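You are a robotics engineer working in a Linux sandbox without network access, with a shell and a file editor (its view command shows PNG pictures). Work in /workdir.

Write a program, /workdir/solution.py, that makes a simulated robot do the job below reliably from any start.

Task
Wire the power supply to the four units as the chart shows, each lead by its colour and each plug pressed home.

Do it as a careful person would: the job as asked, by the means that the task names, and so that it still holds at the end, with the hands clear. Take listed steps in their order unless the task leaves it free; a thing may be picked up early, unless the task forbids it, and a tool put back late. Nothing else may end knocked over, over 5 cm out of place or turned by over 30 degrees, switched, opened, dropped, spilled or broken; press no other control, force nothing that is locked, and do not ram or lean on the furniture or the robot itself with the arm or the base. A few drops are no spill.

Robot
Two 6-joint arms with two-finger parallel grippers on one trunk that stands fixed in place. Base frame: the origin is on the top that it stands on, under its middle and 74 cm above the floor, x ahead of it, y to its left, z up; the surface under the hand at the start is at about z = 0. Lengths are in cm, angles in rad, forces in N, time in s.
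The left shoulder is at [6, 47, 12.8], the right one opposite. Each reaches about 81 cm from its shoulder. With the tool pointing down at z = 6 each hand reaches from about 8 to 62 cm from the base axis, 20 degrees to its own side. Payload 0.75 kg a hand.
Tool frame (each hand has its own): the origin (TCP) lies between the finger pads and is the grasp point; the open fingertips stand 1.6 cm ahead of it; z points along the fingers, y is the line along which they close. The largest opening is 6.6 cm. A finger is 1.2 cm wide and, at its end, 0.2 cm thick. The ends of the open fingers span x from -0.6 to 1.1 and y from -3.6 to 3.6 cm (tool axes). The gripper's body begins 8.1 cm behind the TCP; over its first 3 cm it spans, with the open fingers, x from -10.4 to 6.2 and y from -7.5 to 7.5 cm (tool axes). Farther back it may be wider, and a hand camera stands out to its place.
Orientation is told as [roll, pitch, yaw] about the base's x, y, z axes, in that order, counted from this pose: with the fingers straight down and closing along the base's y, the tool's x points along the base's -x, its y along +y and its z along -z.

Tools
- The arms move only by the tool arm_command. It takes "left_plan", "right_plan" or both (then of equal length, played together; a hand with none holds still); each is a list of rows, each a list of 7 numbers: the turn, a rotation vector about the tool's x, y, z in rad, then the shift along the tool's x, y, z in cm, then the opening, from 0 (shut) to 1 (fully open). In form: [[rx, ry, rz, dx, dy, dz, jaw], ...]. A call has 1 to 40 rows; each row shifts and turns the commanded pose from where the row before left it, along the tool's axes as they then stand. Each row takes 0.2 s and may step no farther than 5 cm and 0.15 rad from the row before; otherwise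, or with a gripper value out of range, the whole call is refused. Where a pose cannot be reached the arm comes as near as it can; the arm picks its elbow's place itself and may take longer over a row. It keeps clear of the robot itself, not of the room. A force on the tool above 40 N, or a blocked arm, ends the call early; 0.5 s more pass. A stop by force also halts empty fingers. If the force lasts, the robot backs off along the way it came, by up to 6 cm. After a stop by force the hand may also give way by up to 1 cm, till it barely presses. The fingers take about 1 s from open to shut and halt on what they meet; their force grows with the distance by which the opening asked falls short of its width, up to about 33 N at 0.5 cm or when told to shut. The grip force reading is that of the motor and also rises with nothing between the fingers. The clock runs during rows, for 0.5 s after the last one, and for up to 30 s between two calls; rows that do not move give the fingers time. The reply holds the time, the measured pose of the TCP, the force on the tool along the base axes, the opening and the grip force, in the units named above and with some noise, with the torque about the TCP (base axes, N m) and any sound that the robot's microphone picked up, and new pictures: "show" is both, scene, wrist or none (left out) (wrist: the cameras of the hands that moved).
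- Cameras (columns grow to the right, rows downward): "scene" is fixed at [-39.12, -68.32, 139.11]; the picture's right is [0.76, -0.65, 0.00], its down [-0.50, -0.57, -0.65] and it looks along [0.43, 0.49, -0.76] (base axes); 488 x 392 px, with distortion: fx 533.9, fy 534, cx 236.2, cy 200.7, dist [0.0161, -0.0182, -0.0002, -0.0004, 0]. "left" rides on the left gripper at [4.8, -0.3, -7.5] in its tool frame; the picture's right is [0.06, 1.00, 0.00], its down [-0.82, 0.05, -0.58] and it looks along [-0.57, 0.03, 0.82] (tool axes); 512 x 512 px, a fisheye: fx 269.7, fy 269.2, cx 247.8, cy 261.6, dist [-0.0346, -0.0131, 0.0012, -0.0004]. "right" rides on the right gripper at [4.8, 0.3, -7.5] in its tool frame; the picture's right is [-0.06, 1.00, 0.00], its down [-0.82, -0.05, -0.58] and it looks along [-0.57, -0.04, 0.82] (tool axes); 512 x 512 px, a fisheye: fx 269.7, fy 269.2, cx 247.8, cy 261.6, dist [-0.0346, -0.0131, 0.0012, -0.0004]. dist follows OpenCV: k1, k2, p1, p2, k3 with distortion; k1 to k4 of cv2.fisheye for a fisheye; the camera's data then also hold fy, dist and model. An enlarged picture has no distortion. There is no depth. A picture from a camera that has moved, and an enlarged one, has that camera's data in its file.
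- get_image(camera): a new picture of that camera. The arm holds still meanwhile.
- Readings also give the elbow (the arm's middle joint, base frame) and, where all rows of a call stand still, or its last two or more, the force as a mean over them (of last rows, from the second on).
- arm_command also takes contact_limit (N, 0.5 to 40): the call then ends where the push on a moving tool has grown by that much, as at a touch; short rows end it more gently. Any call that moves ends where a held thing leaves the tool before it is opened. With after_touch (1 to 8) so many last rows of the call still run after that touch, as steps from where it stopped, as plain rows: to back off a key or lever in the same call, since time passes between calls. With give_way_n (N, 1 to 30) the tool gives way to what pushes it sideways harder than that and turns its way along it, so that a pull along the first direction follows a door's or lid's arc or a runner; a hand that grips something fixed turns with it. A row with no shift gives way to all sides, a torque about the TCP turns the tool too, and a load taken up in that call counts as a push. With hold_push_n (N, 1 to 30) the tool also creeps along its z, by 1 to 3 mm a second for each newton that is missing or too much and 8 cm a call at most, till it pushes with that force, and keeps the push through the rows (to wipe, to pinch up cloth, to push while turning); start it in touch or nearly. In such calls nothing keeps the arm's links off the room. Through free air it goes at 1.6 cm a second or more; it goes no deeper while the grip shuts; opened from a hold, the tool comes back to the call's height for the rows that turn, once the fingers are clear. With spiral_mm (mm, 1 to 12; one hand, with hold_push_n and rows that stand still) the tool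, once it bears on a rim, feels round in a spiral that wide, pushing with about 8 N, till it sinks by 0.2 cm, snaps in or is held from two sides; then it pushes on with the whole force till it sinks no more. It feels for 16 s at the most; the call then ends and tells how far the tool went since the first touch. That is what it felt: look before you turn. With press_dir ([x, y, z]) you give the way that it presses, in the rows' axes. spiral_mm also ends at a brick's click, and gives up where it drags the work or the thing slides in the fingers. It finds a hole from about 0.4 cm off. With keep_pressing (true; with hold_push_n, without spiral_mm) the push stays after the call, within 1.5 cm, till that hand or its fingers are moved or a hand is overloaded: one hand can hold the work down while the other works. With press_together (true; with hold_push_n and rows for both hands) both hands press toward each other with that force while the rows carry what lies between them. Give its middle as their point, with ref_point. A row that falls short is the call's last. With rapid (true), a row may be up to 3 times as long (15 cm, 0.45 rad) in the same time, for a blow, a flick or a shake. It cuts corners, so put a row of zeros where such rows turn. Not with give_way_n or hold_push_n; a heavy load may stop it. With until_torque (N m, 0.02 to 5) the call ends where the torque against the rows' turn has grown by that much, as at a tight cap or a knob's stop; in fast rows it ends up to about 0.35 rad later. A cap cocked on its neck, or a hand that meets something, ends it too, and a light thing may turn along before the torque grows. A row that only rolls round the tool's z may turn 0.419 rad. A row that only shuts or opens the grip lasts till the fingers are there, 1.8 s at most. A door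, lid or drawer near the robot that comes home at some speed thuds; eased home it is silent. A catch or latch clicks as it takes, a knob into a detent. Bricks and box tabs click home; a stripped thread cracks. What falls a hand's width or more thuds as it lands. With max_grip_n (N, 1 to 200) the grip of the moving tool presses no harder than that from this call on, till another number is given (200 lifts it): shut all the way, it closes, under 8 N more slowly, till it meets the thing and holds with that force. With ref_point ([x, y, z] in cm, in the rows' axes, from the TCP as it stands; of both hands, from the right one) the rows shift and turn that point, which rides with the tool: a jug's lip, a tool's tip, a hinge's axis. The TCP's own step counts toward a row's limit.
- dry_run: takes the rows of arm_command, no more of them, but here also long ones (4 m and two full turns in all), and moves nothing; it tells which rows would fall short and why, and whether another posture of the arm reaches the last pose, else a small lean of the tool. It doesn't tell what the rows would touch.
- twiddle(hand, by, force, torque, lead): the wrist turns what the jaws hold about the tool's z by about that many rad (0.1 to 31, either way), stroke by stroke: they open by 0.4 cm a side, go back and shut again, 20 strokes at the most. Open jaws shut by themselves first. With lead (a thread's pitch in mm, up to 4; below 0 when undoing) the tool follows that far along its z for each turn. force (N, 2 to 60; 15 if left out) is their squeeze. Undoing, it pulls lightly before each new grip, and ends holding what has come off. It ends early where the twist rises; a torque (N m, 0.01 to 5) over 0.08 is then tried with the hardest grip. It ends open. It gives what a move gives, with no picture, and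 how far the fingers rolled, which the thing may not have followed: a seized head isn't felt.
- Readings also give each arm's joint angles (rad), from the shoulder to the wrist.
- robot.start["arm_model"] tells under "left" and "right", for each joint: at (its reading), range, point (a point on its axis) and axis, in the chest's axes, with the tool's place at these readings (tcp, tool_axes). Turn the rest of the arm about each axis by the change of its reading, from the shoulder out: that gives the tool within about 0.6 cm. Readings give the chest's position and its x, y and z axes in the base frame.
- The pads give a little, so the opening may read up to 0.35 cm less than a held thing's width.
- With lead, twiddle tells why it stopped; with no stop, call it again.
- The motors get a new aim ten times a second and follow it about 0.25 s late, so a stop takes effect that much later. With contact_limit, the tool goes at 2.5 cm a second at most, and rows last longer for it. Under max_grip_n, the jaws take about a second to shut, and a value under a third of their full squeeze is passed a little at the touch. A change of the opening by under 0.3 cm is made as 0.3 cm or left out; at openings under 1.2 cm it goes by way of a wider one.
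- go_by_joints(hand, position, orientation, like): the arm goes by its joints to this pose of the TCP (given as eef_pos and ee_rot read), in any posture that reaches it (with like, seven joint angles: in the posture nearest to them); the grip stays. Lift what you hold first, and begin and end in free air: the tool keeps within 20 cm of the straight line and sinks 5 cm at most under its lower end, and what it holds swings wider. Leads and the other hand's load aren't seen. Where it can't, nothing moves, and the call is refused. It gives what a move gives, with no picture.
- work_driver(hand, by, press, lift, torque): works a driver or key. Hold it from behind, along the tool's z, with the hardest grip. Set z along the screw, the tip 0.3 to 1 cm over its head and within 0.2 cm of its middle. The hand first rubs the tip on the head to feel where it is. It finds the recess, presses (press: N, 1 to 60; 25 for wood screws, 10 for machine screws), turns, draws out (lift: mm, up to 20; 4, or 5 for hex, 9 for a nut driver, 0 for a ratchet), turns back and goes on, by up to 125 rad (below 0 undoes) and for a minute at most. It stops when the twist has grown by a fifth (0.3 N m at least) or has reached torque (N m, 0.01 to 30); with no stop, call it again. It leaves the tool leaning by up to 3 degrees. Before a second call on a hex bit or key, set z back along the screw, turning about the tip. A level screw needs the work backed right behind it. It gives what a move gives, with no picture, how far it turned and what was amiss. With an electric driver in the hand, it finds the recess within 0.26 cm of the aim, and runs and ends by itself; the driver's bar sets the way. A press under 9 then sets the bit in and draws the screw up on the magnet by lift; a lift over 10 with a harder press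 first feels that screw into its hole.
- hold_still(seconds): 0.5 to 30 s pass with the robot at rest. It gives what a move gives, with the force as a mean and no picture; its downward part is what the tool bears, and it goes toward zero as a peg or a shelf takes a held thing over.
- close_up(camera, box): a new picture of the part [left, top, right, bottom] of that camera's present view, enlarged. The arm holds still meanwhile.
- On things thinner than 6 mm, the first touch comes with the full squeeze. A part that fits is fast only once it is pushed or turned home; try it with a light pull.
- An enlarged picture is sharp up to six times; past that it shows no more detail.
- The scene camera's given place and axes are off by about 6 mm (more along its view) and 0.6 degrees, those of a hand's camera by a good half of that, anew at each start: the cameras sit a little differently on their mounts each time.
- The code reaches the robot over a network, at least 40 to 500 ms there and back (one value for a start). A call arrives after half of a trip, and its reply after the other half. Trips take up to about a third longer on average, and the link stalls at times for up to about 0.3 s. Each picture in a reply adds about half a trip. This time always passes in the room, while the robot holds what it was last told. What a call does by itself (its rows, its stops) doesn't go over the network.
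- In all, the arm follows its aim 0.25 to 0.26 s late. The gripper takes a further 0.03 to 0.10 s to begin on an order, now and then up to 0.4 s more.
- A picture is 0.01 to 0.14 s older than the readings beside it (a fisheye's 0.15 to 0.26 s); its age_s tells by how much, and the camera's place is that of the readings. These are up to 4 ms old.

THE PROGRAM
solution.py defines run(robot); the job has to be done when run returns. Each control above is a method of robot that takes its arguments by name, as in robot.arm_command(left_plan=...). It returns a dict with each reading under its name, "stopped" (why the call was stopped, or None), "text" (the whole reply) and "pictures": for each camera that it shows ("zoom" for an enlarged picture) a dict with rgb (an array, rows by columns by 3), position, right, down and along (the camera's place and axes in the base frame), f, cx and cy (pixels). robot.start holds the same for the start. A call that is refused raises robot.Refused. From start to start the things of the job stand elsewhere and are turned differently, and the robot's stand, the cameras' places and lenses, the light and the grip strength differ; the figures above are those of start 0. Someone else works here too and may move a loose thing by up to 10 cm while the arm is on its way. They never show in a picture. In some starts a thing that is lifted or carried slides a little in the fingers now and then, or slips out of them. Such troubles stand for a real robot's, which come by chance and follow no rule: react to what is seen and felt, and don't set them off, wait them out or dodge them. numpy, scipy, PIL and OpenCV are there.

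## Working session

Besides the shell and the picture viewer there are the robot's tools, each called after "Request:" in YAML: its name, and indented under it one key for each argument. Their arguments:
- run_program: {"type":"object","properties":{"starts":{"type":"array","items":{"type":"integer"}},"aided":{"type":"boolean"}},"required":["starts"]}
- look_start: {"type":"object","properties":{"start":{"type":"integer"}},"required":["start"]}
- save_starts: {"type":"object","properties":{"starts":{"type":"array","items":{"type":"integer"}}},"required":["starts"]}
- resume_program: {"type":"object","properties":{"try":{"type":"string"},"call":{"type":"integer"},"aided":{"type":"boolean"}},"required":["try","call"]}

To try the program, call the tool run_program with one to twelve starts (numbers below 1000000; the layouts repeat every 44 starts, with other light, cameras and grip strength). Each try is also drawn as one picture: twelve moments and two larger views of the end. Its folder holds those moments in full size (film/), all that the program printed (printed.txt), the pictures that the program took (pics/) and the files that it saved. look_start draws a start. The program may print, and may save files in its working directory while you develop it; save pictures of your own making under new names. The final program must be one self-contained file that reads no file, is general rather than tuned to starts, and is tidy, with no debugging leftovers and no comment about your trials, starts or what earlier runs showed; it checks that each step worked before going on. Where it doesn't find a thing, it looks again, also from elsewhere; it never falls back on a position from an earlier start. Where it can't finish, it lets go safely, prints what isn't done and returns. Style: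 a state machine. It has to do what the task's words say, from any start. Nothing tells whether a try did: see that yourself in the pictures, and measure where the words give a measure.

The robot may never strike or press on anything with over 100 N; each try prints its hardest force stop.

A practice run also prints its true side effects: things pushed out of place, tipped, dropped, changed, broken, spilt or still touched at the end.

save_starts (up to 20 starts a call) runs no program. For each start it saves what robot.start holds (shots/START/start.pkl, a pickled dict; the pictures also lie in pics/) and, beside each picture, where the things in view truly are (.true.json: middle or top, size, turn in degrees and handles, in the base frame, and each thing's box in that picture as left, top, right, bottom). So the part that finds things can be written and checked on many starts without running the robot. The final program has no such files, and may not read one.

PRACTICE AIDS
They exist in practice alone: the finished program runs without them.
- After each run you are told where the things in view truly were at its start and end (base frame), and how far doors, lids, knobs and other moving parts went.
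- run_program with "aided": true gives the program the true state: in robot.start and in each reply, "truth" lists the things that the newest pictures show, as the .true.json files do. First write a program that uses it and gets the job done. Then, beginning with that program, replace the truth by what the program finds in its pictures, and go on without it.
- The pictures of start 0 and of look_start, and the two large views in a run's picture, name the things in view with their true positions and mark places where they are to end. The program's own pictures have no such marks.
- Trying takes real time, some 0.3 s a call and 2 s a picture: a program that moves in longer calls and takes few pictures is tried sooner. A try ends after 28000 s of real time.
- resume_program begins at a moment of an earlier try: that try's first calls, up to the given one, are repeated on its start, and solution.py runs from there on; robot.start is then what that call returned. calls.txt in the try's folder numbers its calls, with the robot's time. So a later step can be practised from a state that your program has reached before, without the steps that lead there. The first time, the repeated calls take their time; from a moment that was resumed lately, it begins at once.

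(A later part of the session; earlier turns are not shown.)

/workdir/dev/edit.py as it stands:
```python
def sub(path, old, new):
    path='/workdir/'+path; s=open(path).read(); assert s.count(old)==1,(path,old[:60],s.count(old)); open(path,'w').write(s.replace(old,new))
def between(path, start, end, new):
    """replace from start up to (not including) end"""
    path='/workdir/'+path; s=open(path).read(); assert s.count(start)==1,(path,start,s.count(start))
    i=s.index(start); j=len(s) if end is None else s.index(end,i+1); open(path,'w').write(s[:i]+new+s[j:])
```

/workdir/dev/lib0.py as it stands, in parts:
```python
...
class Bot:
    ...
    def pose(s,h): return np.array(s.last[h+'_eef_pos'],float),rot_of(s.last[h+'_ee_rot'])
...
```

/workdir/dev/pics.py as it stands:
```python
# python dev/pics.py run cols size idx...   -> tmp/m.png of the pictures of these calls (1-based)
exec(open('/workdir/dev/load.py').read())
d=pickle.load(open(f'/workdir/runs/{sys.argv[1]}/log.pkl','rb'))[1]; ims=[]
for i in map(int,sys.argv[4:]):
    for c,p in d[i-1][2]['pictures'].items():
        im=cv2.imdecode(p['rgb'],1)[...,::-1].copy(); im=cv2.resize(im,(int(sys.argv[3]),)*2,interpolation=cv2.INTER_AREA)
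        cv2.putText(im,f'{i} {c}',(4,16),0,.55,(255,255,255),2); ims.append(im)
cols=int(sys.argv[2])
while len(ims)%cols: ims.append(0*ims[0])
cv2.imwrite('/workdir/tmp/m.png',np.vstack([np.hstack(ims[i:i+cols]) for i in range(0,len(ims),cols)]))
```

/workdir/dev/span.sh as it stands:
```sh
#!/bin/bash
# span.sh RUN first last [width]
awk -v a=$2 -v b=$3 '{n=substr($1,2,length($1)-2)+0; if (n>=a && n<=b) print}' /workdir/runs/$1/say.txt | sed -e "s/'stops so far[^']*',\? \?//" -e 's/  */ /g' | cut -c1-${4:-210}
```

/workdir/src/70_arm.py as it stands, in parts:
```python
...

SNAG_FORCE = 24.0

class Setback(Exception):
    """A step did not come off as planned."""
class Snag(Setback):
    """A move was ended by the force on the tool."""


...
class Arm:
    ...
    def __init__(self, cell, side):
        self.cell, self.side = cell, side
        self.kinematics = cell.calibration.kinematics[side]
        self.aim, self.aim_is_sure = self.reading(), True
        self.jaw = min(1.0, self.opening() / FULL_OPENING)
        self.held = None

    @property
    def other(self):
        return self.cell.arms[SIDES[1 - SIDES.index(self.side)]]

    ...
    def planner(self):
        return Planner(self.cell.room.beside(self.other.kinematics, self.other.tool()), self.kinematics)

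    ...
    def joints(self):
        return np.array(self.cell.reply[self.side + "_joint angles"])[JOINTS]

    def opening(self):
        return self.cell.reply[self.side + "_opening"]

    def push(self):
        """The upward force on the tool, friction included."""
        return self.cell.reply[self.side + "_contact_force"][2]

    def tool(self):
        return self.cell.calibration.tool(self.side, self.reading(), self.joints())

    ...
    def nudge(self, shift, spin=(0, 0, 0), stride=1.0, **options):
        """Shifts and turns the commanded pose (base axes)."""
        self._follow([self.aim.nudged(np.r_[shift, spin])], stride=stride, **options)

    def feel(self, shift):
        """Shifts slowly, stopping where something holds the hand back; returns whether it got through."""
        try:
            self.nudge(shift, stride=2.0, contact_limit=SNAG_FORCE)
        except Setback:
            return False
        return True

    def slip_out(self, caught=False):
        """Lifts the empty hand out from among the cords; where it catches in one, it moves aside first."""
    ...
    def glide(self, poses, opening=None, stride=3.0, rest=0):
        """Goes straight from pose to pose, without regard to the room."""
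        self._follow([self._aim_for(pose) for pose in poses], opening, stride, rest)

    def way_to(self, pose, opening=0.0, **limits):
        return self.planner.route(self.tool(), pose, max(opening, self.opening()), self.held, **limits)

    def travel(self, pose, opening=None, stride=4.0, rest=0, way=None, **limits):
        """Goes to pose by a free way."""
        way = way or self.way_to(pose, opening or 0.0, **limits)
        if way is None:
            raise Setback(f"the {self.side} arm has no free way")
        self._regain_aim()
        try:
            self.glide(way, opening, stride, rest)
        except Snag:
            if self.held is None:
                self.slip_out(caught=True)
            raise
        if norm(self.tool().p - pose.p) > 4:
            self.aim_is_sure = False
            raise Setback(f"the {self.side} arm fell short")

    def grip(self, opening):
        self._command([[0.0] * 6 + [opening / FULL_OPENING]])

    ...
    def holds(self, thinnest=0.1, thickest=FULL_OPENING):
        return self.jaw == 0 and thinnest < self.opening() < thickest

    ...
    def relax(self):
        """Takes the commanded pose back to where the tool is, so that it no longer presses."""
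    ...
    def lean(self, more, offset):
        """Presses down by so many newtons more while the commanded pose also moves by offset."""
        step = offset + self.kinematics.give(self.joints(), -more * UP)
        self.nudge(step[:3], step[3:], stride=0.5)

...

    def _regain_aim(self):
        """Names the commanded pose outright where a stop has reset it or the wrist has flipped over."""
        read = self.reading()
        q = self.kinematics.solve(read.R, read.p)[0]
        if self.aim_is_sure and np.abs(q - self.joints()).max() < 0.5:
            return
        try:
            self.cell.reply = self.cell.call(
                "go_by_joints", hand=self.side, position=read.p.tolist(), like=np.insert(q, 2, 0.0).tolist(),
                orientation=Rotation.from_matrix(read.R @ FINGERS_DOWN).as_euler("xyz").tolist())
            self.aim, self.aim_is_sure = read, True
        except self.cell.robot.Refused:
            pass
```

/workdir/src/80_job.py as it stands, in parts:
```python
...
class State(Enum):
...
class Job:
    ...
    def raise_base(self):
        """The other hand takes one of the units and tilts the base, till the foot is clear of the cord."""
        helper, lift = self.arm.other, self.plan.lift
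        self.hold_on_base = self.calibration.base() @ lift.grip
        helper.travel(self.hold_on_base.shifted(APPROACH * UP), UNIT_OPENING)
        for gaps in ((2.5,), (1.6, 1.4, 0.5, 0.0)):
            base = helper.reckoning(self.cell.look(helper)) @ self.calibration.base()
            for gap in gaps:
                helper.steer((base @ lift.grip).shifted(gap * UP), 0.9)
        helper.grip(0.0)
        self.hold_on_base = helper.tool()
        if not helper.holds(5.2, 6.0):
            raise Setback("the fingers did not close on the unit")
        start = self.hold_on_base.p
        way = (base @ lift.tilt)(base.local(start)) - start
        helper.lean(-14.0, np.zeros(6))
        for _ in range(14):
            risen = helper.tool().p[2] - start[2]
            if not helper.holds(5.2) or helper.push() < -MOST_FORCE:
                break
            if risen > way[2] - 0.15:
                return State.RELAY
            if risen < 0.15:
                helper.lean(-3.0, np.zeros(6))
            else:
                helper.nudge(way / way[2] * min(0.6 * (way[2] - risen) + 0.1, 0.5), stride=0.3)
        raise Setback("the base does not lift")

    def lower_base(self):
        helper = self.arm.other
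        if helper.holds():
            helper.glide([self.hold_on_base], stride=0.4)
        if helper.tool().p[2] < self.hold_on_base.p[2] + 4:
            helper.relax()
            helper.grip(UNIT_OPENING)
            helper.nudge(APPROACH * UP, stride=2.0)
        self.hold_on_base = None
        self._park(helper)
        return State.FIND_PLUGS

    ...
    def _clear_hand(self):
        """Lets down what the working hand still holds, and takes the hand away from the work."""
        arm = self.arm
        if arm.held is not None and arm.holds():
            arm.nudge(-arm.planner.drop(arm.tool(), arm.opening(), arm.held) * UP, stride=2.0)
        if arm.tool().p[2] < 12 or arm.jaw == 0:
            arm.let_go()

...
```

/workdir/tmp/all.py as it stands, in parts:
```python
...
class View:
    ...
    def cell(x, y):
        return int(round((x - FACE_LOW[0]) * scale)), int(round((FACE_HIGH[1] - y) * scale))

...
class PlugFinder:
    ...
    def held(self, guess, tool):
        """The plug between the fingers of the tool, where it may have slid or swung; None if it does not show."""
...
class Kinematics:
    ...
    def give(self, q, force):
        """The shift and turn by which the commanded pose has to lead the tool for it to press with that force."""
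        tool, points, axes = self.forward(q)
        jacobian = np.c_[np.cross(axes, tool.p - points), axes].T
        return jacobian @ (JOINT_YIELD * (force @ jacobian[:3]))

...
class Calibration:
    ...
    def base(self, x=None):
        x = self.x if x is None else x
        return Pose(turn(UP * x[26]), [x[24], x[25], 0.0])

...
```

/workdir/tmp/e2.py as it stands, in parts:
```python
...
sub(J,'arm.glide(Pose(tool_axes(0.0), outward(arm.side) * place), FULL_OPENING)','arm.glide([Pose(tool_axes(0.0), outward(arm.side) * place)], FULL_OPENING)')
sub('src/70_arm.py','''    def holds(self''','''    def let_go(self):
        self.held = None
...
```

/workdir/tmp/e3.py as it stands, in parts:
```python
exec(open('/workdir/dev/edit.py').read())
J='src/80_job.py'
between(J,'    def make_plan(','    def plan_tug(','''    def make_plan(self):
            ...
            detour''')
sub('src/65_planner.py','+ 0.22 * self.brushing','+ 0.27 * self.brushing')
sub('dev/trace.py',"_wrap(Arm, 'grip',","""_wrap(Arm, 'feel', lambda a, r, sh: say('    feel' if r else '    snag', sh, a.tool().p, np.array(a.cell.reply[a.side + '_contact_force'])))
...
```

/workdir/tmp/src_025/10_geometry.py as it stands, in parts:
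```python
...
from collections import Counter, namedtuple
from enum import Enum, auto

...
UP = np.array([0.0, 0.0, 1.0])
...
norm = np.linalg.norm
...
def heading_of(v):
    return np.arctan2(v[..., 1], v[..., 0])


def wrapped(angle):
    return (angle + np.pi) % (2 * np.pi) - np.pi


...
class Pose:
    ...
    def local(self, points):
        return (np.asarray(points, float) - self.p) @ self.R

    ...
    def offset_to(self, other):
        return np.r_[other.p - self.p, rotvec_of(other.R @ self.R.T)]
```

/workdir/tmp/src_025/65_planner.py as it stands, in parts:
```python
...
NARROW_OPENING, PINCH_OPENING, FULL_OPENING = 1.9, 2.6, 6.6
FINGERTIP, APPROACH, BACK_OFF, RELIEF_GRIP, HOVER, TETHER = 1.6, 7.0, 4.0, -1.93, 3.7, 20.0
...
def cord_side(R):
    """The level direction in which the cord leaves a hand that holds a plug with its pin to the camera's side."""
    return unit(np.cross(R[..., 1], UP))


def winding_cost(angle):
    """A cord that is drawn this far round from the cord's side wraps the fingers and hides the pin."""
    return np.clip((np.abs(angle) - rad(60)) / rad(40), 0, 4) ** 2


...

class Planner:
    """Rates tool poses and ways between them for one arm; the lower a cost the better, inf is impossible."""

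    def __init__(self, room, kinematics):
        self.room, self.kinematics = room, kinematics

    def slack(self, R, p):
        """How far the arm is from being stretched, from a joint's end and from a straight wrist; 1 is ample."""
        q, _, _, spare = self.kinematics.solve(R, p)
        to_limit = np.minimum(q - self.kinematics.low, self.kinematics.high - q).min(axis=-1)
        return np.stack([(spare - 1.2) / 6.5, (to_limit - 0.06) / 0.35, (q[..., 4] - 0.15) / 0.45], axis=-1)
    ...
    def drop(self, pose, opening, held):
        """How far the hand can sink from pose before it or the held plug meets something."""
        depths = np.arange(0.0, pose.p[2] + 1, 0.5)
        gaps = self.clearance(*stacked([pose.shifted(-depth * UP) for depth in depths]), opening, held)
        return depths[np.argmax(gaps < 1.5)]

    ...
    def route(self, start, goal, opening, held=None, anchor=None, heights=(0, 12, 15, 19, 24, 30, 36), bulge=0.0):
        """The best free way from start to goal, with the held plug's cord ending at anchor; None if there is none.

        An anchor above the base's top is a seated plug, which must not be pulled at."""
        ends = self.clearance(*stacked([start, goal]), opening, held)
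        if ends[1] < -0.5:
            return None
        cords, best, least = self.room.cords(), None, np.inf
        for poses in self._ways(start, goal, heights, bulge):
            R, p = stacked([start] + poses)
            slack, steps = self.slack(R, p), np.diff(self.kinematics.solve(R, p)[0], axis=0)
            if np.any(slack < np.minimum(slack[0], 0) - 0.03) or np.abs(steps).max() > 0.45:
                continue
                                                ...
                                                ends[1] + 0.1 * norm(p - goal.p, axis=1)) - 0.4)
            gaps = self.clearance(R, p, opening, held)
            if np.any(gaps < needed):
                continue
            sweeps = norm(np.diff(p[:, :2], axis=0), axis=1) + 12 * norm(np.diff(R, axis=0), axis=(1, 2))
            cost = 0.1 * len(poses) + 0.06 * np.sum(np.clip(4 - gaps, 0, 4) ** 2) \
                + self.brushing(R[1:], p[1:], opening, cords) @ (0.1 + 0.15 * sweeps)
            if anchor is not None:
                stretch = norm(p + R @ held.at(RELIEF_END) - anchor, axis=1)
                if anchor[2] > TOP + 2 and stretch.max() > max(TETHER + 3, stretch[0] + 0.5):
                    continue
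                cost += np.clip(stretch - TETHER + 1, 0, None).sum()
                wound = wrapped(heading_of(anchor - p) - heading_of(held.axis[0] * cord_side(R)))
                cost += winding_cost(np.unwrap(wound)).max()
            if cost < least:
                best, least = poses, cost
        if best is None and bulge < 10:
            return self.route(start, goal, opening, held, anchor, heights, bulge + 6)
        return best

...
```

```bash
cd /workdir && rm -rf tmp/src_027 && cp -r src tmp/src_027 && head -20 src/10_geometry.py && python - <<'E'
exec(open('dev/edit.py').read())
sub('src/70_arm.py','''        """Goes to pose by a free way."""
        way = way or self.way_to(pose, opening or 0.0, **limits)
        if way is None:
            raise Setback(f"the {self.side} arm has no free way")
        self._regain_aim()
        try:
            self.glide(way, opening, stride, rest)
        except Snag:
            if self.held is None:
                self.slip_out(caught=True)
            raise
        if norm(self.tool().p - pose.p) > 4:
            self.aim_is_sure = False
            raise Setback(f"the {self.side} arm fell short")
''','''        """Goes to pose by a free way. If the held plug's cord catches, the hand goes back the way it came."""
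        way = way or self.way_to(pose, opening or 0.0, **limits)
        if way is None:
            raise Setback(f"the {self.side} arm has no free way")
        self._regain_aim()
        try:
            self.glide(way, opening, stride, rest)
            if norm((self.tool().p - pose.p) * [1, 1, 0.4]) > 1.8:
                raise Snag(f"the {self.side} arm is held back")
        except Snag:
            if self.held is None:
                self.slip_out(caught=True)
            else:
                got_to = np.argmin([norm(self.tool().offset_to(step) * [1, 1, 1, 15, 15, 15]) for step in way])
                self.glide(way[got_to::-1], stride=2.5)
            raise
''')
sub('src/70_arm.py','''        self.held = None
        self.relax()
        self.grip(PINCH_OPENING)
''','''        self.held = None
        with suppress(Setback):
            self.relax()
        self.grip(PINCH_OPENING)
''')
sub('src/70_arm.py','"""A move was ended by the force on the tool."""','"""Something has held the hand back on its way."""')
sub('src/10_geometry.py','from enum import','from contextlib import suppress\nfrom enum import')
sub('src/80_job.py','''            arm.nudge(-arm.planner.drop(arm.tool(), arm.opening(), arm.held) * UP, stride=2.0)
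''','''            arm.feel(-arm.planner.drop(arm.tool(), arm.opening(), arm.held) * UP)
''')
sub('src/65_planner.py','''                stretch = norm(p + R @ held.at(RELIEF_END) - anchor, axis=1)
                if anchor[2] > TOP + 2 and stretch.max() > max(TETHER + 3, stretch[0] + 0.5):
                    continue
                cost += np.clip(stretch - TETHER + 1, 0, None).sum()
                wound = wrapped(heading_of(anchor - p) - heading_of(held.axis[0] * cord_side(R)))
                cost += winding_cost(np.unwrap(wound)).max()
''','''                cost += tether_cost(anchor, R, p, held)
''')
sub('src/65_planner.py','''        """The best free way from start to goal, with the held plug's cord ending at anchor; None if there is none.

        An anchor above the base's top is a seated plug, which must not be pulled at."""
''','''        """The best free way from start to goal, with the held plug's cord ending at anchor; None if there is none."""
''')
sub('src/65_planner.py','''

class Planner:''','''

def tether_cost(anchor, R, p, held):
    """The cost of a way for a plug whose cord ends at anchor.

    An anchor above the base's top is a seated plug, which must not be pulled at. Its cord stands in an arch, which
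    the gripper's rail would pick up if the hand turned low down."""
    seated, stretch = anchor[2] > TOP + 2, norm(p + R @ held.at(RELIEF_END) - anchor, axis=1)
    if seated and stretch.max() > max(TETHER + 3, stretch[0] + 0.5):
        return np.inf
    sides = np.unwrap(heading_of(held.axis[0] * cord_side(R)))
    wound = np.unwrap(wrapped(heading_of(anchor - p) - sides))
    return np.clip(stretch - TETHER + 1, 0, None).sum() + winding_cost(wound).max() \\
        + seated * np.abs(np.diff(sides)) @ np.clip((anchor[2] + 10 - p[1:, 2]) / 5, 0, 1.5)


class Planner:''')
between('src/80_job.py','''        helper.grip(0.0)
        self.hold_on_base = helper.tool()''','''        if helper.tool().p[2] < self.hold_on_base.p[2] + 4:''','''        helper.grip(0.0)
        self.hold_on_base = helper.aim
        if not helper.holds(5.2, 6.0):
            raise Setback("the fingers did not close on the unit")
        if not helper.heave((base @ lift.tilt)(base.local(helper.tool().p))) or not helper.holds(5.2):
            raise Setback("the base does not lift")
        return State.RELAY

    def lower_base(self):
        helper, hold = self.arm.other, self.hold_on_base
        if helper.holds():
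            back = helper.aim.offset_to(hold)
            with suppress(Setback):
                helper.nudge(back[:3], back[3:], stride=0.4)
''')
sub('src/80_job.py','if helper.tool().p[2] < self.hold_on_base.p[2] + 4:','if helper.tool().p[2] < hold.p[2] + 4:')
sub('src/70_arm.py','''    def _regain_aim(self):''','''    def heave(self, goal):
        """Pulls upward ever harder till the load follows, and then on to the place goal; returns whether it got there."""
        way, more, rise = goal - self.tool().p, 20.0, 0.0
        for _ in range(20):
            before, aside = self.tool().p, self.force() * [1, 1, 0]
            relief = self.kinematics.give(self.joints(), 0.3 * aside * (norm(aside) > 8))
            self.lean(-more, np.r_[way * rise / way[2], 0, 0, 0] + relief)
            if self.tool().p[2] > goal[2] - 0.15 or self.push() < -HEAVIEST:
                break
            rise = np.clip(self.tool().p[2] - before[2], 0, 0.3)
            more = 6.0 - 15 * rise
        return self.tool().p[2] > goal[2] - 0.3

    def _regain_aim(self):''')
sub('src/70_arm.py','''    def push(self):
        """The upward force on the tool, friction included."""
        return self.cell.reply[self.side + "_contact_force"][2]
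''','''    def force(self):
        """The force on the tool, friction included."""
        return np.array(self.cell.reply[self.side + "_contact_force"])

    def push(self):
        return self.force()[2]
''')
sub('src/70_arm.py','SNAG_FORCE = 24.0','SNAG_FORCE, HEAVIEST = 24.0, 37.0')
E
sed -n '/def raise_base/,/def _check_hold/p' src/80_job.py; cat dev/edit.py; grep -n "raised\|hold_on_base" dev/trace.py dev/hook.py; for s in 7 13 5 11; do tail -1 runs/027_start$s/say.txt | cut -c1-300; done
```

```text
"""Wires the power supply to the four units as the chart shows. Lengths are in cm, angles in rad."""
import copy
import itertools
from collections import Counter, namedtuple
from enum import Enum, auto

import cv2
import numpy as np
from PIL import Image, ImageDraw, ImageFont
from scipy import ndimage
from scipy.linalg import block_diag
from scipy.optimize import least_squares
from scipy.spatial.distance import cdist
from scipy.spatial.transform import Rotation

# ---------------------------------------------------------------- geometry

UP = np.array([0.0, 0.0, 1.0])
FINGERS_DOWN = np.diag([-1.0, 1.0, -1.0])
rad = np.radians
    def raise_base(self):
        """The other hand takes one of the units and tilts the base, till the foot is clear of the cord."""
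        helper, lift = self.arm.other, self.plan.lift
        self.hold_on_base = self.calibration.base() @ lift.grip
        helper.travel(self.hold_on_base.shifted(APPROACH * UP), UNIT_OPENING)
        for gaps in ((2.5,), (1.6, 1.4, 0.5, 0.0)):
            base = helper.reckoning(self.cell.look(helper)) @ self.calibration.base()
            for gap in gaps:
                helper.steer((base @ lift.grip).shifted(gap * UP), 0.9)
        helper.grip(0.0)
        self.hold_on_base = helper.aim
        if not helper.holds(5.2, 6.0):
            raise Setback("the fingers did not close on the unit")
        if not helper.heave((base @ lift.tilt)(base.local(helper.tool().p))) or not helper.holds(5.2):
            raise Setback("the base does not lift")
        return State.RELAY

    def lower_base(self):
        helper, hold = self.arm.other, self.hold_on_base
        if helper.holds():
            back = helper.aim.offset_to(hold)
            with suppress(Setback):
                helper.nudge(back[:3], back[3:], stride=0.4)
        if helper.tool().p[2] < hold.p[2] + 4:
            helper.relax()
            helper.grip(UNIT_OPENING)
            helper.nudge(APPROACH * UP, stride=2.0)
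        self.hold_on_base = None
        self._park(helper)
        return State.FIND_PLUGS

    def _check_hold(self):
def sub(path, old, new):
    path='/workdir/'+path; s=open(path).read(); assert s.count(old)==1,(path,old[:60],s.count(old)); open(path,'w').write(s.replace(old,new))
def between(path, start, end, new):
    """replace from start up to (not including) end"""
    path='/workdir/'+path; s=open(path).read(); assert s.count(start)==1,(path,start,s.count(start))
    i=s.index(start); j=len(s) if end is None else s.index(end,i+1); open(path,'w').write(s[:i]+new+s[j:])
dev/trace.py:53:_wrap(Job, 'raise_base', lambda j, r: (say('  raised', j.arm.other.tool().p - j.hold_on_base.p, j.cell.reply[j.arm.other.side + '_contact_force'], j.arm.other.opening()), peek(j, 'base up')), lambda j: peek(j, 'base before'))
[201] snaps [(30, 0), (92, 0), (132, 1)] wall 1147
[708] snaps [(30, 0), (231, 0), (257, 0), (271, 0), (326, 0), (337, 0), (363, 0), (401, 0), (427, 0), (465, 1), (499, 2), (541, 3), (576, 4), (613, 5), (641, 5), (652, 5), (663, 5), (687, 5)] wall 3320
[704] snaps [(30, 0), (577, 1), (614, 2), (665, 3), (704, 4)] wall 3034
[703] snaps [(28, 0), (49, 0), (85, 1), (107, 1), (143, 2), (216, 3), (244, 3), (284, 3), (357, 4), (379, 4), (454, 5), (507, 6), (529, 6), (615, 7), (636, 7), (657, 7), (678, 7), (699, 7)] wall 3408
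```

```bash
cd /workdir && dev/span.sh 027_start13 221 272 230 | grep -E "look|note red|==|SETB" | head -40; python dev/pics.py 027_start13 3 500 223 225 227 229 231
```

```text
[223] look right marks 16 tool [ 32.14 -12. 13.32] resid [-0.1 0.11 0.06]
[225] look right marks 14 tool [ 38.57 -13.07 12.24] resid [-0.1 0.2 0.03]
[225] note red ['[ 33.45 -11.71 0.85] ax[-0.96 -0.22 0.18] s0.94', '[ 33.07 -10.16 0.84] ax[-0.91 -0.42 0.02] s0.93'] 2 TRUE [32.7, -9.5, 0.7] y114 t90 [33.1, -11.0, 0.7] y99 t90
[225] == check_cord red t=346 wall=943
[227] look right marks 18 tool [ 43.31 -15.6 12.44] resid [-0.04 0.12 -0.03]
[229] look right marks 12 tool [36.26 -8.42 14.4 ] resid [-0.05 0.12 0.08]
[231] look right marks 12 tool [ 35.47 -16.06 13.02] resid [-0.06 0.05 0.05]
[231] note red [] 0 TRUE [32.7, -9.5, 0.7] y114 t90 [33.1, -11.0, 0.7] y99 t90
[231] !! SETBACK check_cord the red plug is not where it was []
[231] == recover red t=358 wall=971
[231] == choose_lead red t=358 wall=971
[231] == find_plugs red t=358 wall=971
[233] look right marks 15 tool [ 31.25 -18.36 11.48] resid [-0.1 -0.05 -0.01]
[235] look right marks 16 tool [32.93 -9.86 13.06] resid [-0.03 0.11 0.06]
[235] note red [] 0 TRUE [32.7, -9.5, 0.7] y114 t90 [33.1, -11.0, 0.7] y99 t90
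[237] look right marks 14 tool [32.11 -9.52 13.41] resid [-0.02 0.11 0.08]
[239] look right marks 14 tool [ 36.96 -17.6 11.73] resid [-0.11 0.05 -0.03]
[239] note red [] 0 TRUE [32.7, -9.5, 0.7] y114 t90 [33.1, -11.0, 0.7] y99 t90
[241] look right marks 16 tool [ 41.79 -18.5 11.75] resid [-0.06 0.01 -0.03]
[243] look right marks 7 tool [ 35.49 -12.34 12.4 ] resid [-0.03 0.03 -0.01]
[243] note red [] 0 TRUE [32.7, -9.5, 0.7] y114 t90 [33.1, -11.0, 0.7] y99 t90
[245] look right marks 5 tool [22.76 -9.72 12.4 ] resid [-0.03 0.06 0.09]
[247] look right marks 12 tool [ 13.6 -13.48 10.94] resid [-0.05 0.16 0.03]
[247] note red ['[32.56 -9.91 0.67] ax[-0.92 -0.39 0.08] s0.94', '[ 32.86 -11.48 0.75] ax[-0.99 -0.15 -0.01] s0.93'] 2 TRUE [32.7, -9.5, 0.7] y114 t90 [33.1, -11.0, 0.7] y99 t90
[249] look right marks 22 tool [ 24.68 -10.43 11.88] resid [-0. 0.03 0.05]
[251] look right marks 15 tool [ 33.99 -12.45 13.97] resid [-0. 0. 0.]
[251] note red ['[ 32.86 -11.42 0.83] ax[-0.99 -0.15 0.07] s0.95', '[32.6 -9.84 0.76] ax[-0.91 -0.41 0.06] s0.95'] 2 TRUE [32.7, -9.5, 0.7] y114 t90 [33.1, -11.0, 0.7] y99 t90
[251] == check_cord red t=394 wall=1054
[253] look right marks 22 tool [ 39.09 -16.9 13.03] resid [ 0.06 -0.04 -0.02]
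[255] look right marks 14 tool [35.65 -8.55 15.42] resid [ 0. -0. -0.]
[257] look right marks 11 tool [ 32.02 -13.34 13.18] resid [ 0. -0.03 -0.03]
[257] note red [] 0 TRUE [32.7, -9.5, 0.7] y114 t90 [33.1, -11.0, 0.7] y99 t90
[257] !! SETBACK check_cord the red plug is not where it was []
[257] == recover red t=408 wall=1091
[257] == choose_lead red t=408 wall=1091
[257] == find_plugs red t=408 wall=1091
[259] look right marks 6 tool [ 28.57 -16.17 11.57] resid [ 0.02 -0.01 -0.11]
[261] look right marks 13 tool [ 35.95 -14.4 13.24] resid [ 0. 0. -0.]
[261] note red [] 0 TRUE [32.7, -9.5, 0.7] y114 t90 [33.1, -11.0, 0.7] y99 t90
[263] look right marks 15 tool [ 35.54 -14.04 13.26] resid [-0. -0. -0.]
```

View /workdir/tmp/m.png

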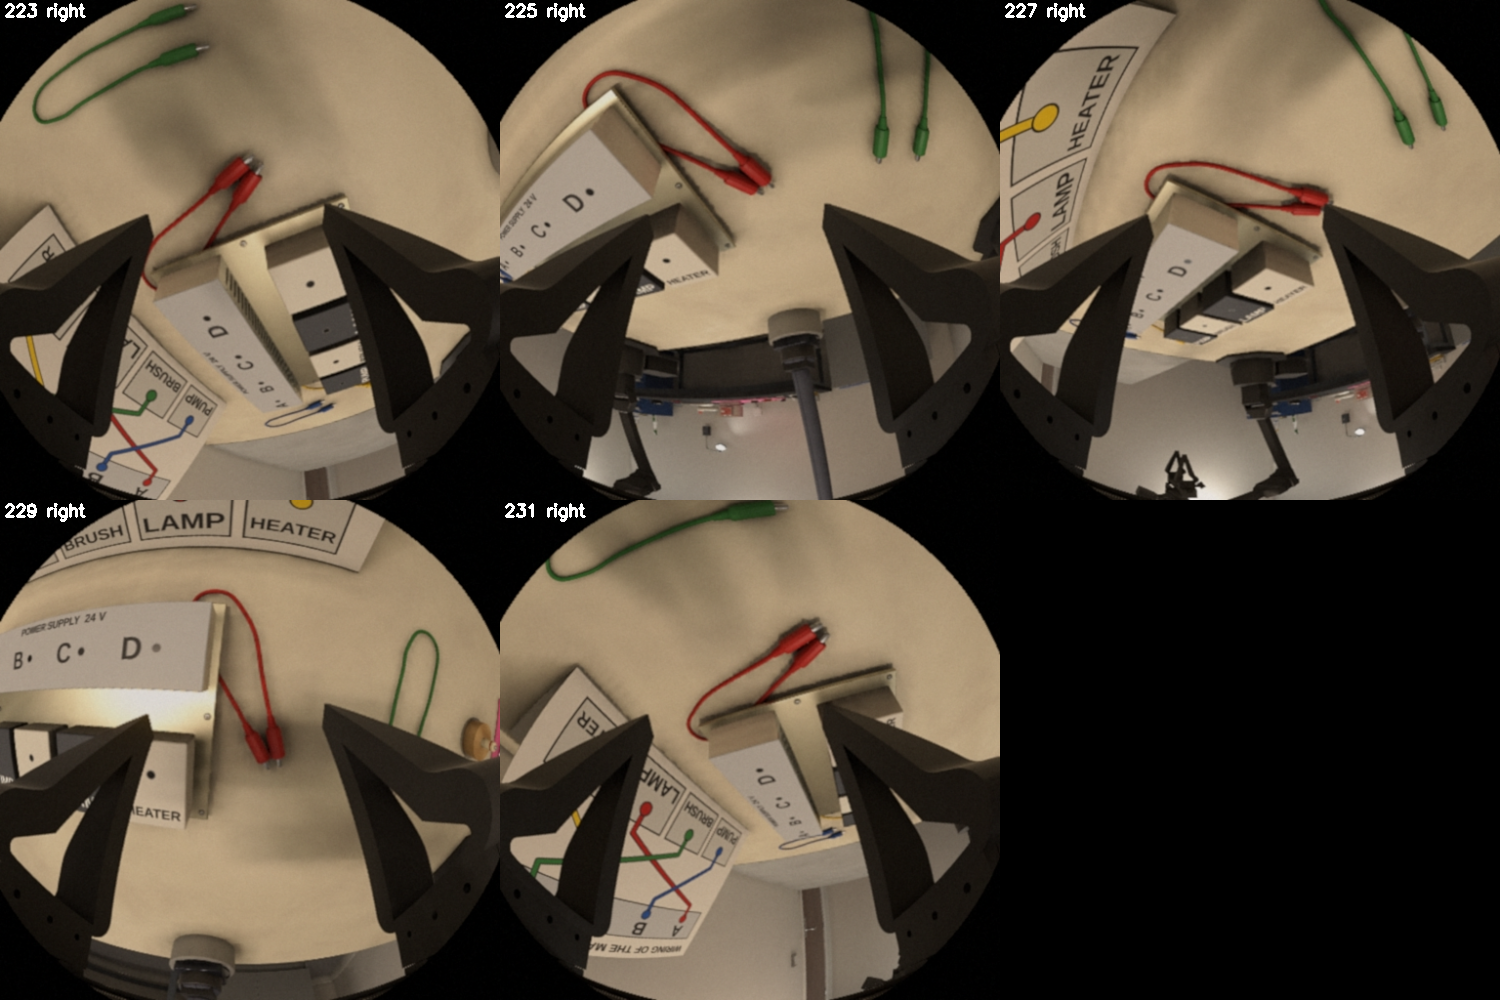

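```bash
cd /workdir && sed -n 1,250p src/40_plug.py; cat dev/load.py
```

```text
# ---------------------------------------------------------------- plugs

# The plug's profile: places along it, counted from its middle toward the pin, and radii.
PIN = np.array([(2.27, 0.157), (2.105, 0.272), (1.345, 0.272)])
BODY = np.array([(1.345, 0.562), (1.227, 0.639), (-1.106, 0.639), (-1.33, 0.528)])
RELIEF = np.array([(-1.33, 0.392), (-2.27, 0.282)])
CORD = np.array([(-2.27, 0.18), (-3.2, 0.18)])
PIN_TIP, BODY_FRONT, BODY_REAR, RELIEF_END = PIN[0, 0], BODY[0, 0], BODY[-1, 0], RELIEF[-1, 0]
BODY_RADIUS, CORD_RADIUS, HOME_DEPTH = BODY[1, 1], CORD[0, 1], PIN_TIP - BODY_FRONT

# Balls that cover a plug's coloured parts and the start of its cord: places along it and radii.
PLUG_COVER = np.array([(0.85, 0.76), (0.3, 0.74), (-0.3, 0.74), (-0.85, 0.74), (-1.6, 0.5), (-2.1, 0.42), (-2.6, 0.32),
                       (-3.1, 0.32)])

# Where the outline is sampled: along the sides, and at angles (degrees) round each chamfered end.
SIDE_SAMPLES = np.array([(along, BODY_RADIUS) for along in np.linspace(-1.0, 1.1, 8)]
                        + [(along, np.interp(-along, -RELIEF[:, 0], RELIEF[:, 1])) for along in (-1.75, -2.1)]
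                        + [(along, PIN[1, 1]) for along in (1.75, 1.95)])
END_SAMPLES = [(PIN[0], PIN[1], (15, 35, 55, 72, 85)), (BODY[0], BODY[1], (25, 45, 62, 80)),
               (BODY[3], BODY[2], (12, 25, 45, 62)), (RELIEF[1], RELIEF[1], (40,))]


class Plug:
    """A plug's middle and the direction in which its pin points."""

    def __init__(self, centre, axis, score=0.0):
        self.centre, self.axis, self.score = np.array(centre, float), unit(axis), score

    def at(self, along):
        return self.centre + np.multiply.outer(along, self.axis)

    def moved(self, pose):
        return Plug(pose(self.centre), pose.R @ self.axis, self.score)

    def swung(self, rotvec, pivot):
        axis = turn(rotvec) @ self.axis
        return Plug(self.at(pivot) - pivot * axis, axis)

    @property
    def tip(self):
        return self.at(PIN_TIP)

    @property
    def floor(self):
        """The height of whatever the plug rests on."""
        return max(0.0, min(self.centre[2] - BODY_RADIUS, self.tip[2]))

    def settled(self, eye):
        """A plug that seems to lie just off the table or the base's top, moved onto it along the line of sight."""
        sight, height = self.centre - eye, self.centre[2] - BODY_RADIUS
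        gaps = [gap for gap in (height, height - TOP) if -0.45 < gap < 0.65 and abs(self.axis[2]) < 0.25]
        if not gaps or unit(sight)[2] > -0.3:
            return self
        return Plug(self.centre - sight * gaps[0] / sight[2], self.axis, self.score)


def plug_outline(centres, axes, eye):
    """Points on each plug's outline as seen from eye, their outward directions, and which part colour from none."""
    c, a = centres[:, None], axes[:, None]
    sight = unit(c - eye)
    facing = np.sum(sight * a, axis=2)
    side = unit(np.cross(a, sight))
    along, radii = np.vstack([SIDE_SAMPLES, SIDE_SAMPLES * [1, -1]]).T
    points, normals = [c + along[:, None] * a + radii[:, None] * side], [np.sign(radii)[:, None] * side]
    coloured = [(along < BODY_FRONT) & ((along > BODY_REAR) | (np.abs(facing) < 0.7))]
    for (end, rim), (start, radius), angles in END_SAMPLES:
        angles = rad(np.r_[angles, 180 - np.array(angles)])[:, None]
        sight = unit(c + end * a - eye)
        ahead = np.sign(end) * unit(a - np.sum(a * sight, axis=2, keepdims=True) * sight)
        outward = np.cos(angles) * side + np.sin(angles) * ahead
        lengthwise = np.sum(outward * a, axis=2, keepdims=True)
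        radial = outward - lengthwise * a
        on_face = np.abs(lengthwise * (end - start)) > norm(radial, axis=2, keepdims=True) * (radius - rim)
        points.append(c + np.where(on_face, end, start) * a + np.where(on_face, rim, radius) * unit(radial))
        normals.append(outward)
        off_middle = np.abs(np.sum((points[-1] - c) * side, axis=2))
        coloured.append((off_middle > 0.3) | (facing > -0.1) if end == BODY_FRONT else off_middle > 0.45)
    return tuple(np.concatenate(parts, axis=1) for parts in (points, normals, coloured))


def behind_blocks(base, eye, points):
    """Whether the machine base stands between eye and each point."""
    start = base.local(eye)
    way = (base.local(points) - start)[..., None, None, :] + 1e-9
    cuts = (BLOCKS + [[0.1], [-0.1]] - start) / way
    enter, leave = cuts.min(axis=-2).max(axis=-1), cuts.max(axis=-2).min(axis=-1)
    return np.any((enter < leave) & (enter > 0) & (enter < 1), axis=-1)


class Guesses:
    """Plug poses to be refined, trusted to within swing and, at pivot, shift (a length, or three as columns)."""

    def __init__(self, plugs, shift, swing, pivot=0.0):
        self.pivot, self.places = pivot, np.array([plug.at(pivot) for plug in plugs])
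        self.axes = np.array([plug.axis for plug in plugs])
        self.sideways = np.array([across(axis) for axis in self.axes])
        self.trust = np.linalg.inv(block_diag(np.dot(shift, np.eye(3)), swing, swing)).T
        self.x = np.zeros((len(plugs), 5))

    def poses(self, change=0.0):
        x = self.x + change
        axes = unit(self.axes + np.einsum("nk,nkj->nj", x[:, 3:], self.sideways))
        return self.places + x[:, :3] - self.pivot * axes, axes

    def improve(self, misses, weight):
        """One damped Gauss-Newton step; misses(centres, axes) gives a row for each guess."""
        r = misses(*self.poses())
        slope = np.stack([(misses(*self.poses(0.02 * step)) - r) / 0.02 for step in np.eye(5)], axis=2)
        prior = self.trust @ self.trust.T
        normal = np.einsum("nk,nki,nkj->nij", weight, slope, slope) + prior + np.diag([2, 2, 2, 6, 6])
        step = np.linalg.solve(normal, (np.einsum("nk,nki,nk->ni", weight, slope, r) + self.x @ prior)[..., None])
        self.x -= step[..., 0] / np.maximum(1, np.abs(step[..., 0] / [1, 1, 1, 0.35, 0.35]).max(axis=1, keepdims=True))


def fit_edges(view, colour, guesses):
    """The guesses as they come to lie on the edges in an enlarged view, pin included, scored by their strength."""
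    image = np.sqrt(cv2.GaussianBlur(view.rgb.astype(np.float32), (0, 0), 1.0) + 4)
    steps = np.arange(-12, 12.1, 0.5)
    for softness in (5, 4, 3, 2, 2, 1.5, 1.2, 1, 1, 1):
        points, normals, _ = plug_outline(*guesses.poses(), view.pose.p)
        pixels = view.pixels(points)
        normals = unit(view.pixels(points + 0.01 * normals) - pixels)
        lines = pixels[:, :, None] + steps[:, None] * normals[:, :, None]
        profiles = view.sample(image, lines.reshape(len(points), -1, 2)).reshape(*lines.shape[:3], 3)
        rise = norm(profiles[:, :, 4:] - profiles[:, :, :-4], axis=-1)
        clear = view.uncovered(colour, lines.reshape(len(points), -1, 2)).reshape(lines.shape[:3])[..., 2:-2]
        rise *= (rise >= ndimage.maximum_filter1d(rise, 7, axis=-1)) & clear \
            & np.all((lines > 0) & (lines < view.size - 1), axis=(2, 3))[..., None]
        strength = rise / (rise + 0.6) / (1 + (steps[2:-2] / (1.5 * softness)) ** 2)
        edges = pixels + steps[2:-2][strength.argmax(axis=-1), None] * normals

        def misses(centres, axes):
            return np.sum((view.pixels(plug_outline(centres, axes, view.pose.p)[0]) - edges) * normals, axis=-1)

        guesses.improve(misses, strength.max(axis=-1) / softness ** 2)
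    scores = np.where(view.uncovered(colour, pixels), strength.max(axis=-1), 0.45).mean(axis=1)
    return map(Plug, *guesses.poses(), scores)


class PlugFinder:
    """Fits the plug's shape to the patches of one colour in views of an unchanged scene, leaving out a known twin's."""

    def __init__(self, views, colour, base, twin=None):
        self.views, self.colour, self.base, self.twin = views, colour, base, twin

    def _seen(self, view, points):
        seen = view.shows(points) & view.uncovered(self.colour, view.pixels(points)) \
            & ~behind_blocks(self.base, view.pose.p, points)
        if self.twin is not None:
            balls = self.twin.at(PLUG_COVER[:, 0]) - view.pose.p
            beside = np.sum(balls ** 2, axis=1) - (unit(points - view.pose.p) @ balls.T) ** 2 > PLUG_COVER[:, 1] ** 2
            seen &= beside.all(axis=-1)
        return seen

    def without(self, twin):
        return PlugFinder(self.views, self.colour, self.base, twin)

    def would_show(self, plug):
        return any(norm(plug.centre - view.pose.p) < 40 and self._seen(view, plug.at(np.array([-2.0, 0.0, 1.5]))).all()
                   for view in self.views)

    def _misses(self, centres, axes):
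        """How far each outline point lies from the patch's edge, and the plug under the table, in expected errors."""
        misses = []
        for view in self.views:
            points = plug_outline(centres, axes, view.pose.p)[0]
            pixels = view.pixels(points)
            depth = ndimage.map_coordinates(view.colour_depth(self.colour), np.moveaxis(pixels[..., ::-1], -1, 0),
                                            order=1, mode="nearest") + 0.4
            scale = view.focal[0] / norm(points - view.pose.p, axis=2)
            misses.append(depth / np.hypot(0.6, 0.025 * scale))
        lowest = centres[:, 2:] + np.minimum(PIN_TIP * axes[:, 2:] - 0.1, -BODY_RADIUS + 0.05)
        return np.concatenate(misses + [np.minimum(lowest, 0) / 0.15], axis=1)

    def _usable(self, centres, axes):
        outlines = [plug_outline(centres, axes, view.pose.p) for view in self.views]
        return np.concatenate([coloured & self._seen(view, points)
                               for view, (points, _, coloured) in zip(self.views, outlines)], axis=1)

    def fit(self, guesses):
        """The guess that comes to agree best with the patches."""
        for softness in (12, 10, 8, 6, 5, 4, 3, 3, 2, 2, 2, 2):
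            weight = self._usable(*guesses.poses()) / (1 + (self._misses(*guesses.poses())[:, :-1] / softness) ** 2)
            guesses.improve(self._misses, np.c_[weight, np.ones(len(weight))])
        return max(map(self.rated, map(Plug, *guesses.poses())), key=lambda plug: plug.score)

    def sharpen(self, plug, shift=0.4):
        """The plug as the edges in the first view place it; the patches tell little of its lean toward the camera."""
        view = self.views[0]
        sight = unit(plug.at(BODY_FRONT) - view.pose.p)
        hinge = unit(np.cross(plug.axis, sight))
        guesses = [plug.swung(hinge * angle, BODY_FRONT).moved(Pose(p=far * sight))
                   for angle in rad(np.arange(-24, 25, 4)) for far in (-0.3, 0.0, 0.3)]
        sharp = max(fit_edges(view, self.colour, Guesses(guesses, shift, 0.3, BODY_FRONT)),
                    key=lambda fit: fit.score - 0.22 * angle_between(fit.axis, plug.axis))
        return Plug(sharp.centre, sharp.axis, plug.score) if sharp.score > 0.36 else plug

    def held(self, guess, tool):
        """The plug between the fingers of the tool, where it may have slid or swung; None if it does not show."""
        seen = self.fit(Guesses([guess], 0.5, 0.1))
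        if seen.score < 0.78:
            slid = [Plug(guess.at(slide), turn(swing * tool.R[:, 1]) @ guess.axis)
                    for slide in (-0.8, 0.0, 0.8) for swing in (-0.6, -0.3, 0.0, 0.3, 0.6)]
            seen = self.fit(Guesses(slid, 0.4, 0.3))
        off_pads = norm(seen.at(np.linspace(RELIEF_END, BODY_FRONT, 12)) - tool(1.1 * UP), axis=1).min()
        return self.sharpen(seen) if seen.score > 0.78 and off_pads < 1.2 else None

    def rated(self, plug):
        """The plug, scored 1 where its silhouette and the patches agree in full and 0 or less where they do not."""
        u, v = across(plug.axis)
        angles = np.linspace(0, 2 * np.pi, 16, endpoint=False)[:, None]
        circle = np.cos(angles) * u + np.sin(angles) * v
        grid = np.stack(np.meshgrid(*[np.linspace(-3.2, 3.2, 65)] * 2), axis=-1)
        errors, weights = [], []
        for view in self.views:
            sight = plug.centre - view.pose.p
            plane = np.array(across(unit(sight)))
            shape = np.zeros(grid.shape[:2], np.uint8)
            for part in (BODY, RELIEF, CORD):
                rays = np.concatenate([plug.at(along) + radius * circle for along, radius in part]) - view.pose.p
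                flat = (rays @ plane.T) * (sight @ sight / np.maximum(rays @ sight, 1e-3))[:, None]
                corners = np.round(np.clip(flat + 3.2, -50, 50) * 160).astype(np.int32)
                cv2.fillConvexPoly(shape, cv2.convexHull(corners), 1, shift=4)
                if part is RELIEF:
                    solid = shape.copy()
            near = cv2.dilate(solid, cv2.getStructuringElement(cv2.MORPH_ELLIPSE, (11, 11))) > 0
            points = plug.centre + grid[near] @ plane
            seen = self._seen(view, points)
            depth = (view.sample(view.colour_depth(self.colour), view.pixels(points), -9) + 0.4) \
                * norm(sight) / view.focal[0]
            inside = shape[near] > 0
            wrong = np.clip(np.where(inside, -depth - 0.04, depth) / 0.06, 0, 1) * np.where(inside, 1, 1.5)
            errors.append(wrong[seen].sum() / solid.sum())
            weights.append(np.sum(seen & inside) / solid.sum())
        return Plug(plug.centre, plug.axis, 1 - (sum(errors) + 0.03) / (sum(weights) + 0.03))

    def _pair(self, plug):
        """Two plugs that lie against each other, if that explains the patch that this one fits but poorly."""
        side = unit(np.cross(plug.axis, UP))
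        beside = [Plug(plug.at(ahead) + aside * side, level(heading))
                  for ahead in (-1, 1) for aside in (-1.5, 1.5) for heading in np.arange(8) * np.pi / 4]
        first, second = self.without(plug).fit(Guesses(beside, 1.5, 1.5)), plug
        for _ in range(2):
            guesses = [second] + [Plug(second.centre, level(heading)) for heading in np.arange(8) * np.pi / 4]
            first, second = self.without(first).fit(Guesses(guesses, 1.0, 1.0)), first
        spines = [plug.at(np.linspace(-1.0, 1.0, 5)) for plug in (first, second)]
        distinct = cdist(*spines).min() > 0.9 and any(
            self.without(second)._seen(view, spines[0]).mean() > 0.7 for view in self.views)
import glob,pickle,sys,json,time
sys.path.insert(0,'/workdir')
exec(compile(''.join(open(f).read() for f in sorted(glob.glob('/workdir/src/*.py'))),'/workdir/tmp/all.py','exec'))
open('/workdir/tmp/all.py','w').write(''.join(open(f).read() for f in sorted(glob.glob('/workdir/src/*.py'))))
from mont import mont
np.set_printoptions(precision=2,suppress=True,linewidth=170)
def read_pose(r,h): return Pose(Rotation.from_euler('xyz',r[h+'_ee_rot']).as_matrix()@FINGERS_DOWN,r[h+'_eef_pos'])
def truth(rep,name): return [t for t in rep.get('truth',[]) if t['name']==name]
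def base_pose(t): return Pose(turn(UP*rad(t['yaw'])),[*t['centre'][:2],0])
def load_run(f):
    d=pickle.load(open(f'/workdir/runs/{f}/log.pkl','rb'))
    def unpack(r):
        r=dict(r); r['pictures']={c:dict(p,rgb=cv2.imdecode(p['rgb'],1) if p['rgb'].ndim<3 else p['rgb']) for c,p in r.get('pictures',{}).items()}; return r
    if isinstance(d,tuple): return unpack(d[0]),[(n,kw,unpack(r)) for n,kw,r in d[1]]
    return unpack(d[0][1]),[(t,{},unpack(r)) for t,r in d[1:]]
class Fake:
    def __init__(s,start): s.start=start
def draw_plug(view,plug,im=None,colour=None):
    im=view.rgb[...,::-1].copy() if im is None else im
    if colour: im[np.abs(view.colour_depth(colour))<.5]=(255,0,255)
    pts,_,tr=plug_outline(plug.centre[None],plug.axis[None],view.pose.p)
    for p,t,s in zip(view.pixels(pts[0]),tr[0],view.shows(pts[0])): cv2.circle(im,tuple(np.round(p*16).astype(int).tolist()),20,(0,255,0) if t and s else (0,0,255),-1,cv2.LINE_AA,4)
    for a in (PIN_TIP,RELIEF_END): cv2.circle(im,tuple(np.round(view.pixels(plug.at(a))*16).astype(int).tolist()),30,(255,255,0),-1,cv2.LINE_AA,4)
    return im
def replay_views(f,cell,side='left',learn=True):
    """views of a logged run: list of (index, view, truth, tool)"""
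    first,log=load_run(f); out=[]; a=cell.arms[side]; last=None
    for i,(n,kw,r) in enumerate(log):
        if side+'_eef_pos' in r: cell.reply=r
        for c,p in r['pictures'].items():
            if c==side:
                v=cell._hand_view(a,p); v.marks=cell._sight_base(a,v); last=v
            elif c=='zoom' and kw.get('camera')==side:
                v=View(p,cell.calibration.mount(side),a.opening(),last.light); v.pose=last.pose; v.marks=last.marks
            else: continue
            out.append((i+1,v,r.get('truth',[]),a.tool()))
    return out
_RUNS={}
def at_calls(run,idx):
    """cell as calibrated before these calls, and their views"""
    if run not in _RUNS: _RUNS[run]=(pickle.load(open(f'/workdir/runs/{run}/log.pkl','rb')),pickle.load(open(f'/workdir/runs/{run}/snaps.pkl','rb')))
    (first,log),snaps=_RUNS[run]
    un=lambda r:dict(r,pictures={c:dict(p,rgb=cv2.imdecode(p['rgb'],1)) for c,p in r['pictures'].items()})
    cell=Cell(Fake(un(first))); s=([s for s in snaps if s['calls']<=idx[0]] or snaps[:1])[-1]
    cell.calibration.x,cell.calibration.cov=s['x'].copy(),s['cov'].copy(); cell.room.chart=Pose(*s['chart']); cell.room.seated.update(s['seated'])
    for c,v in s['loose'].items(): cell.room.loose[c]=[Plug(*p) for p in v]
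    views=[]
    for i in idx:
        r=un(log[i-1][2]); cell.reply=next(x[2] for x in log[i-1::-1] if 'left_eef_pos' in x[2])
        (c,p),=r['pictures'].items(); a=cell.arms[c]; v=cell._hand_view(a,p); v.marks=cell._sight_base(a,v); views.append(v)
    return cell,views,r.get('truth',[])
def finds(run):
    """(colour, [look call indices]) of each look_round in find_plugs"""
    import re; out=[]; state=None; cur=[]
    for l in open(f'/workdir/runs/{run}/say.txt'):
        m=re.match(r'\[(\d+)\] (.*)',l)
        if not m: continue
        if m[2].startswith('== '): state=m[2].split()[1:3]; cur=[]
        elif m[2].startswith('look') and state[0]=='find_plugs': cur.append(int(m[1]))
        elif m[2].startswith('  note') and cur: out.append((state[1],cur)); cur=[]
    return out
```

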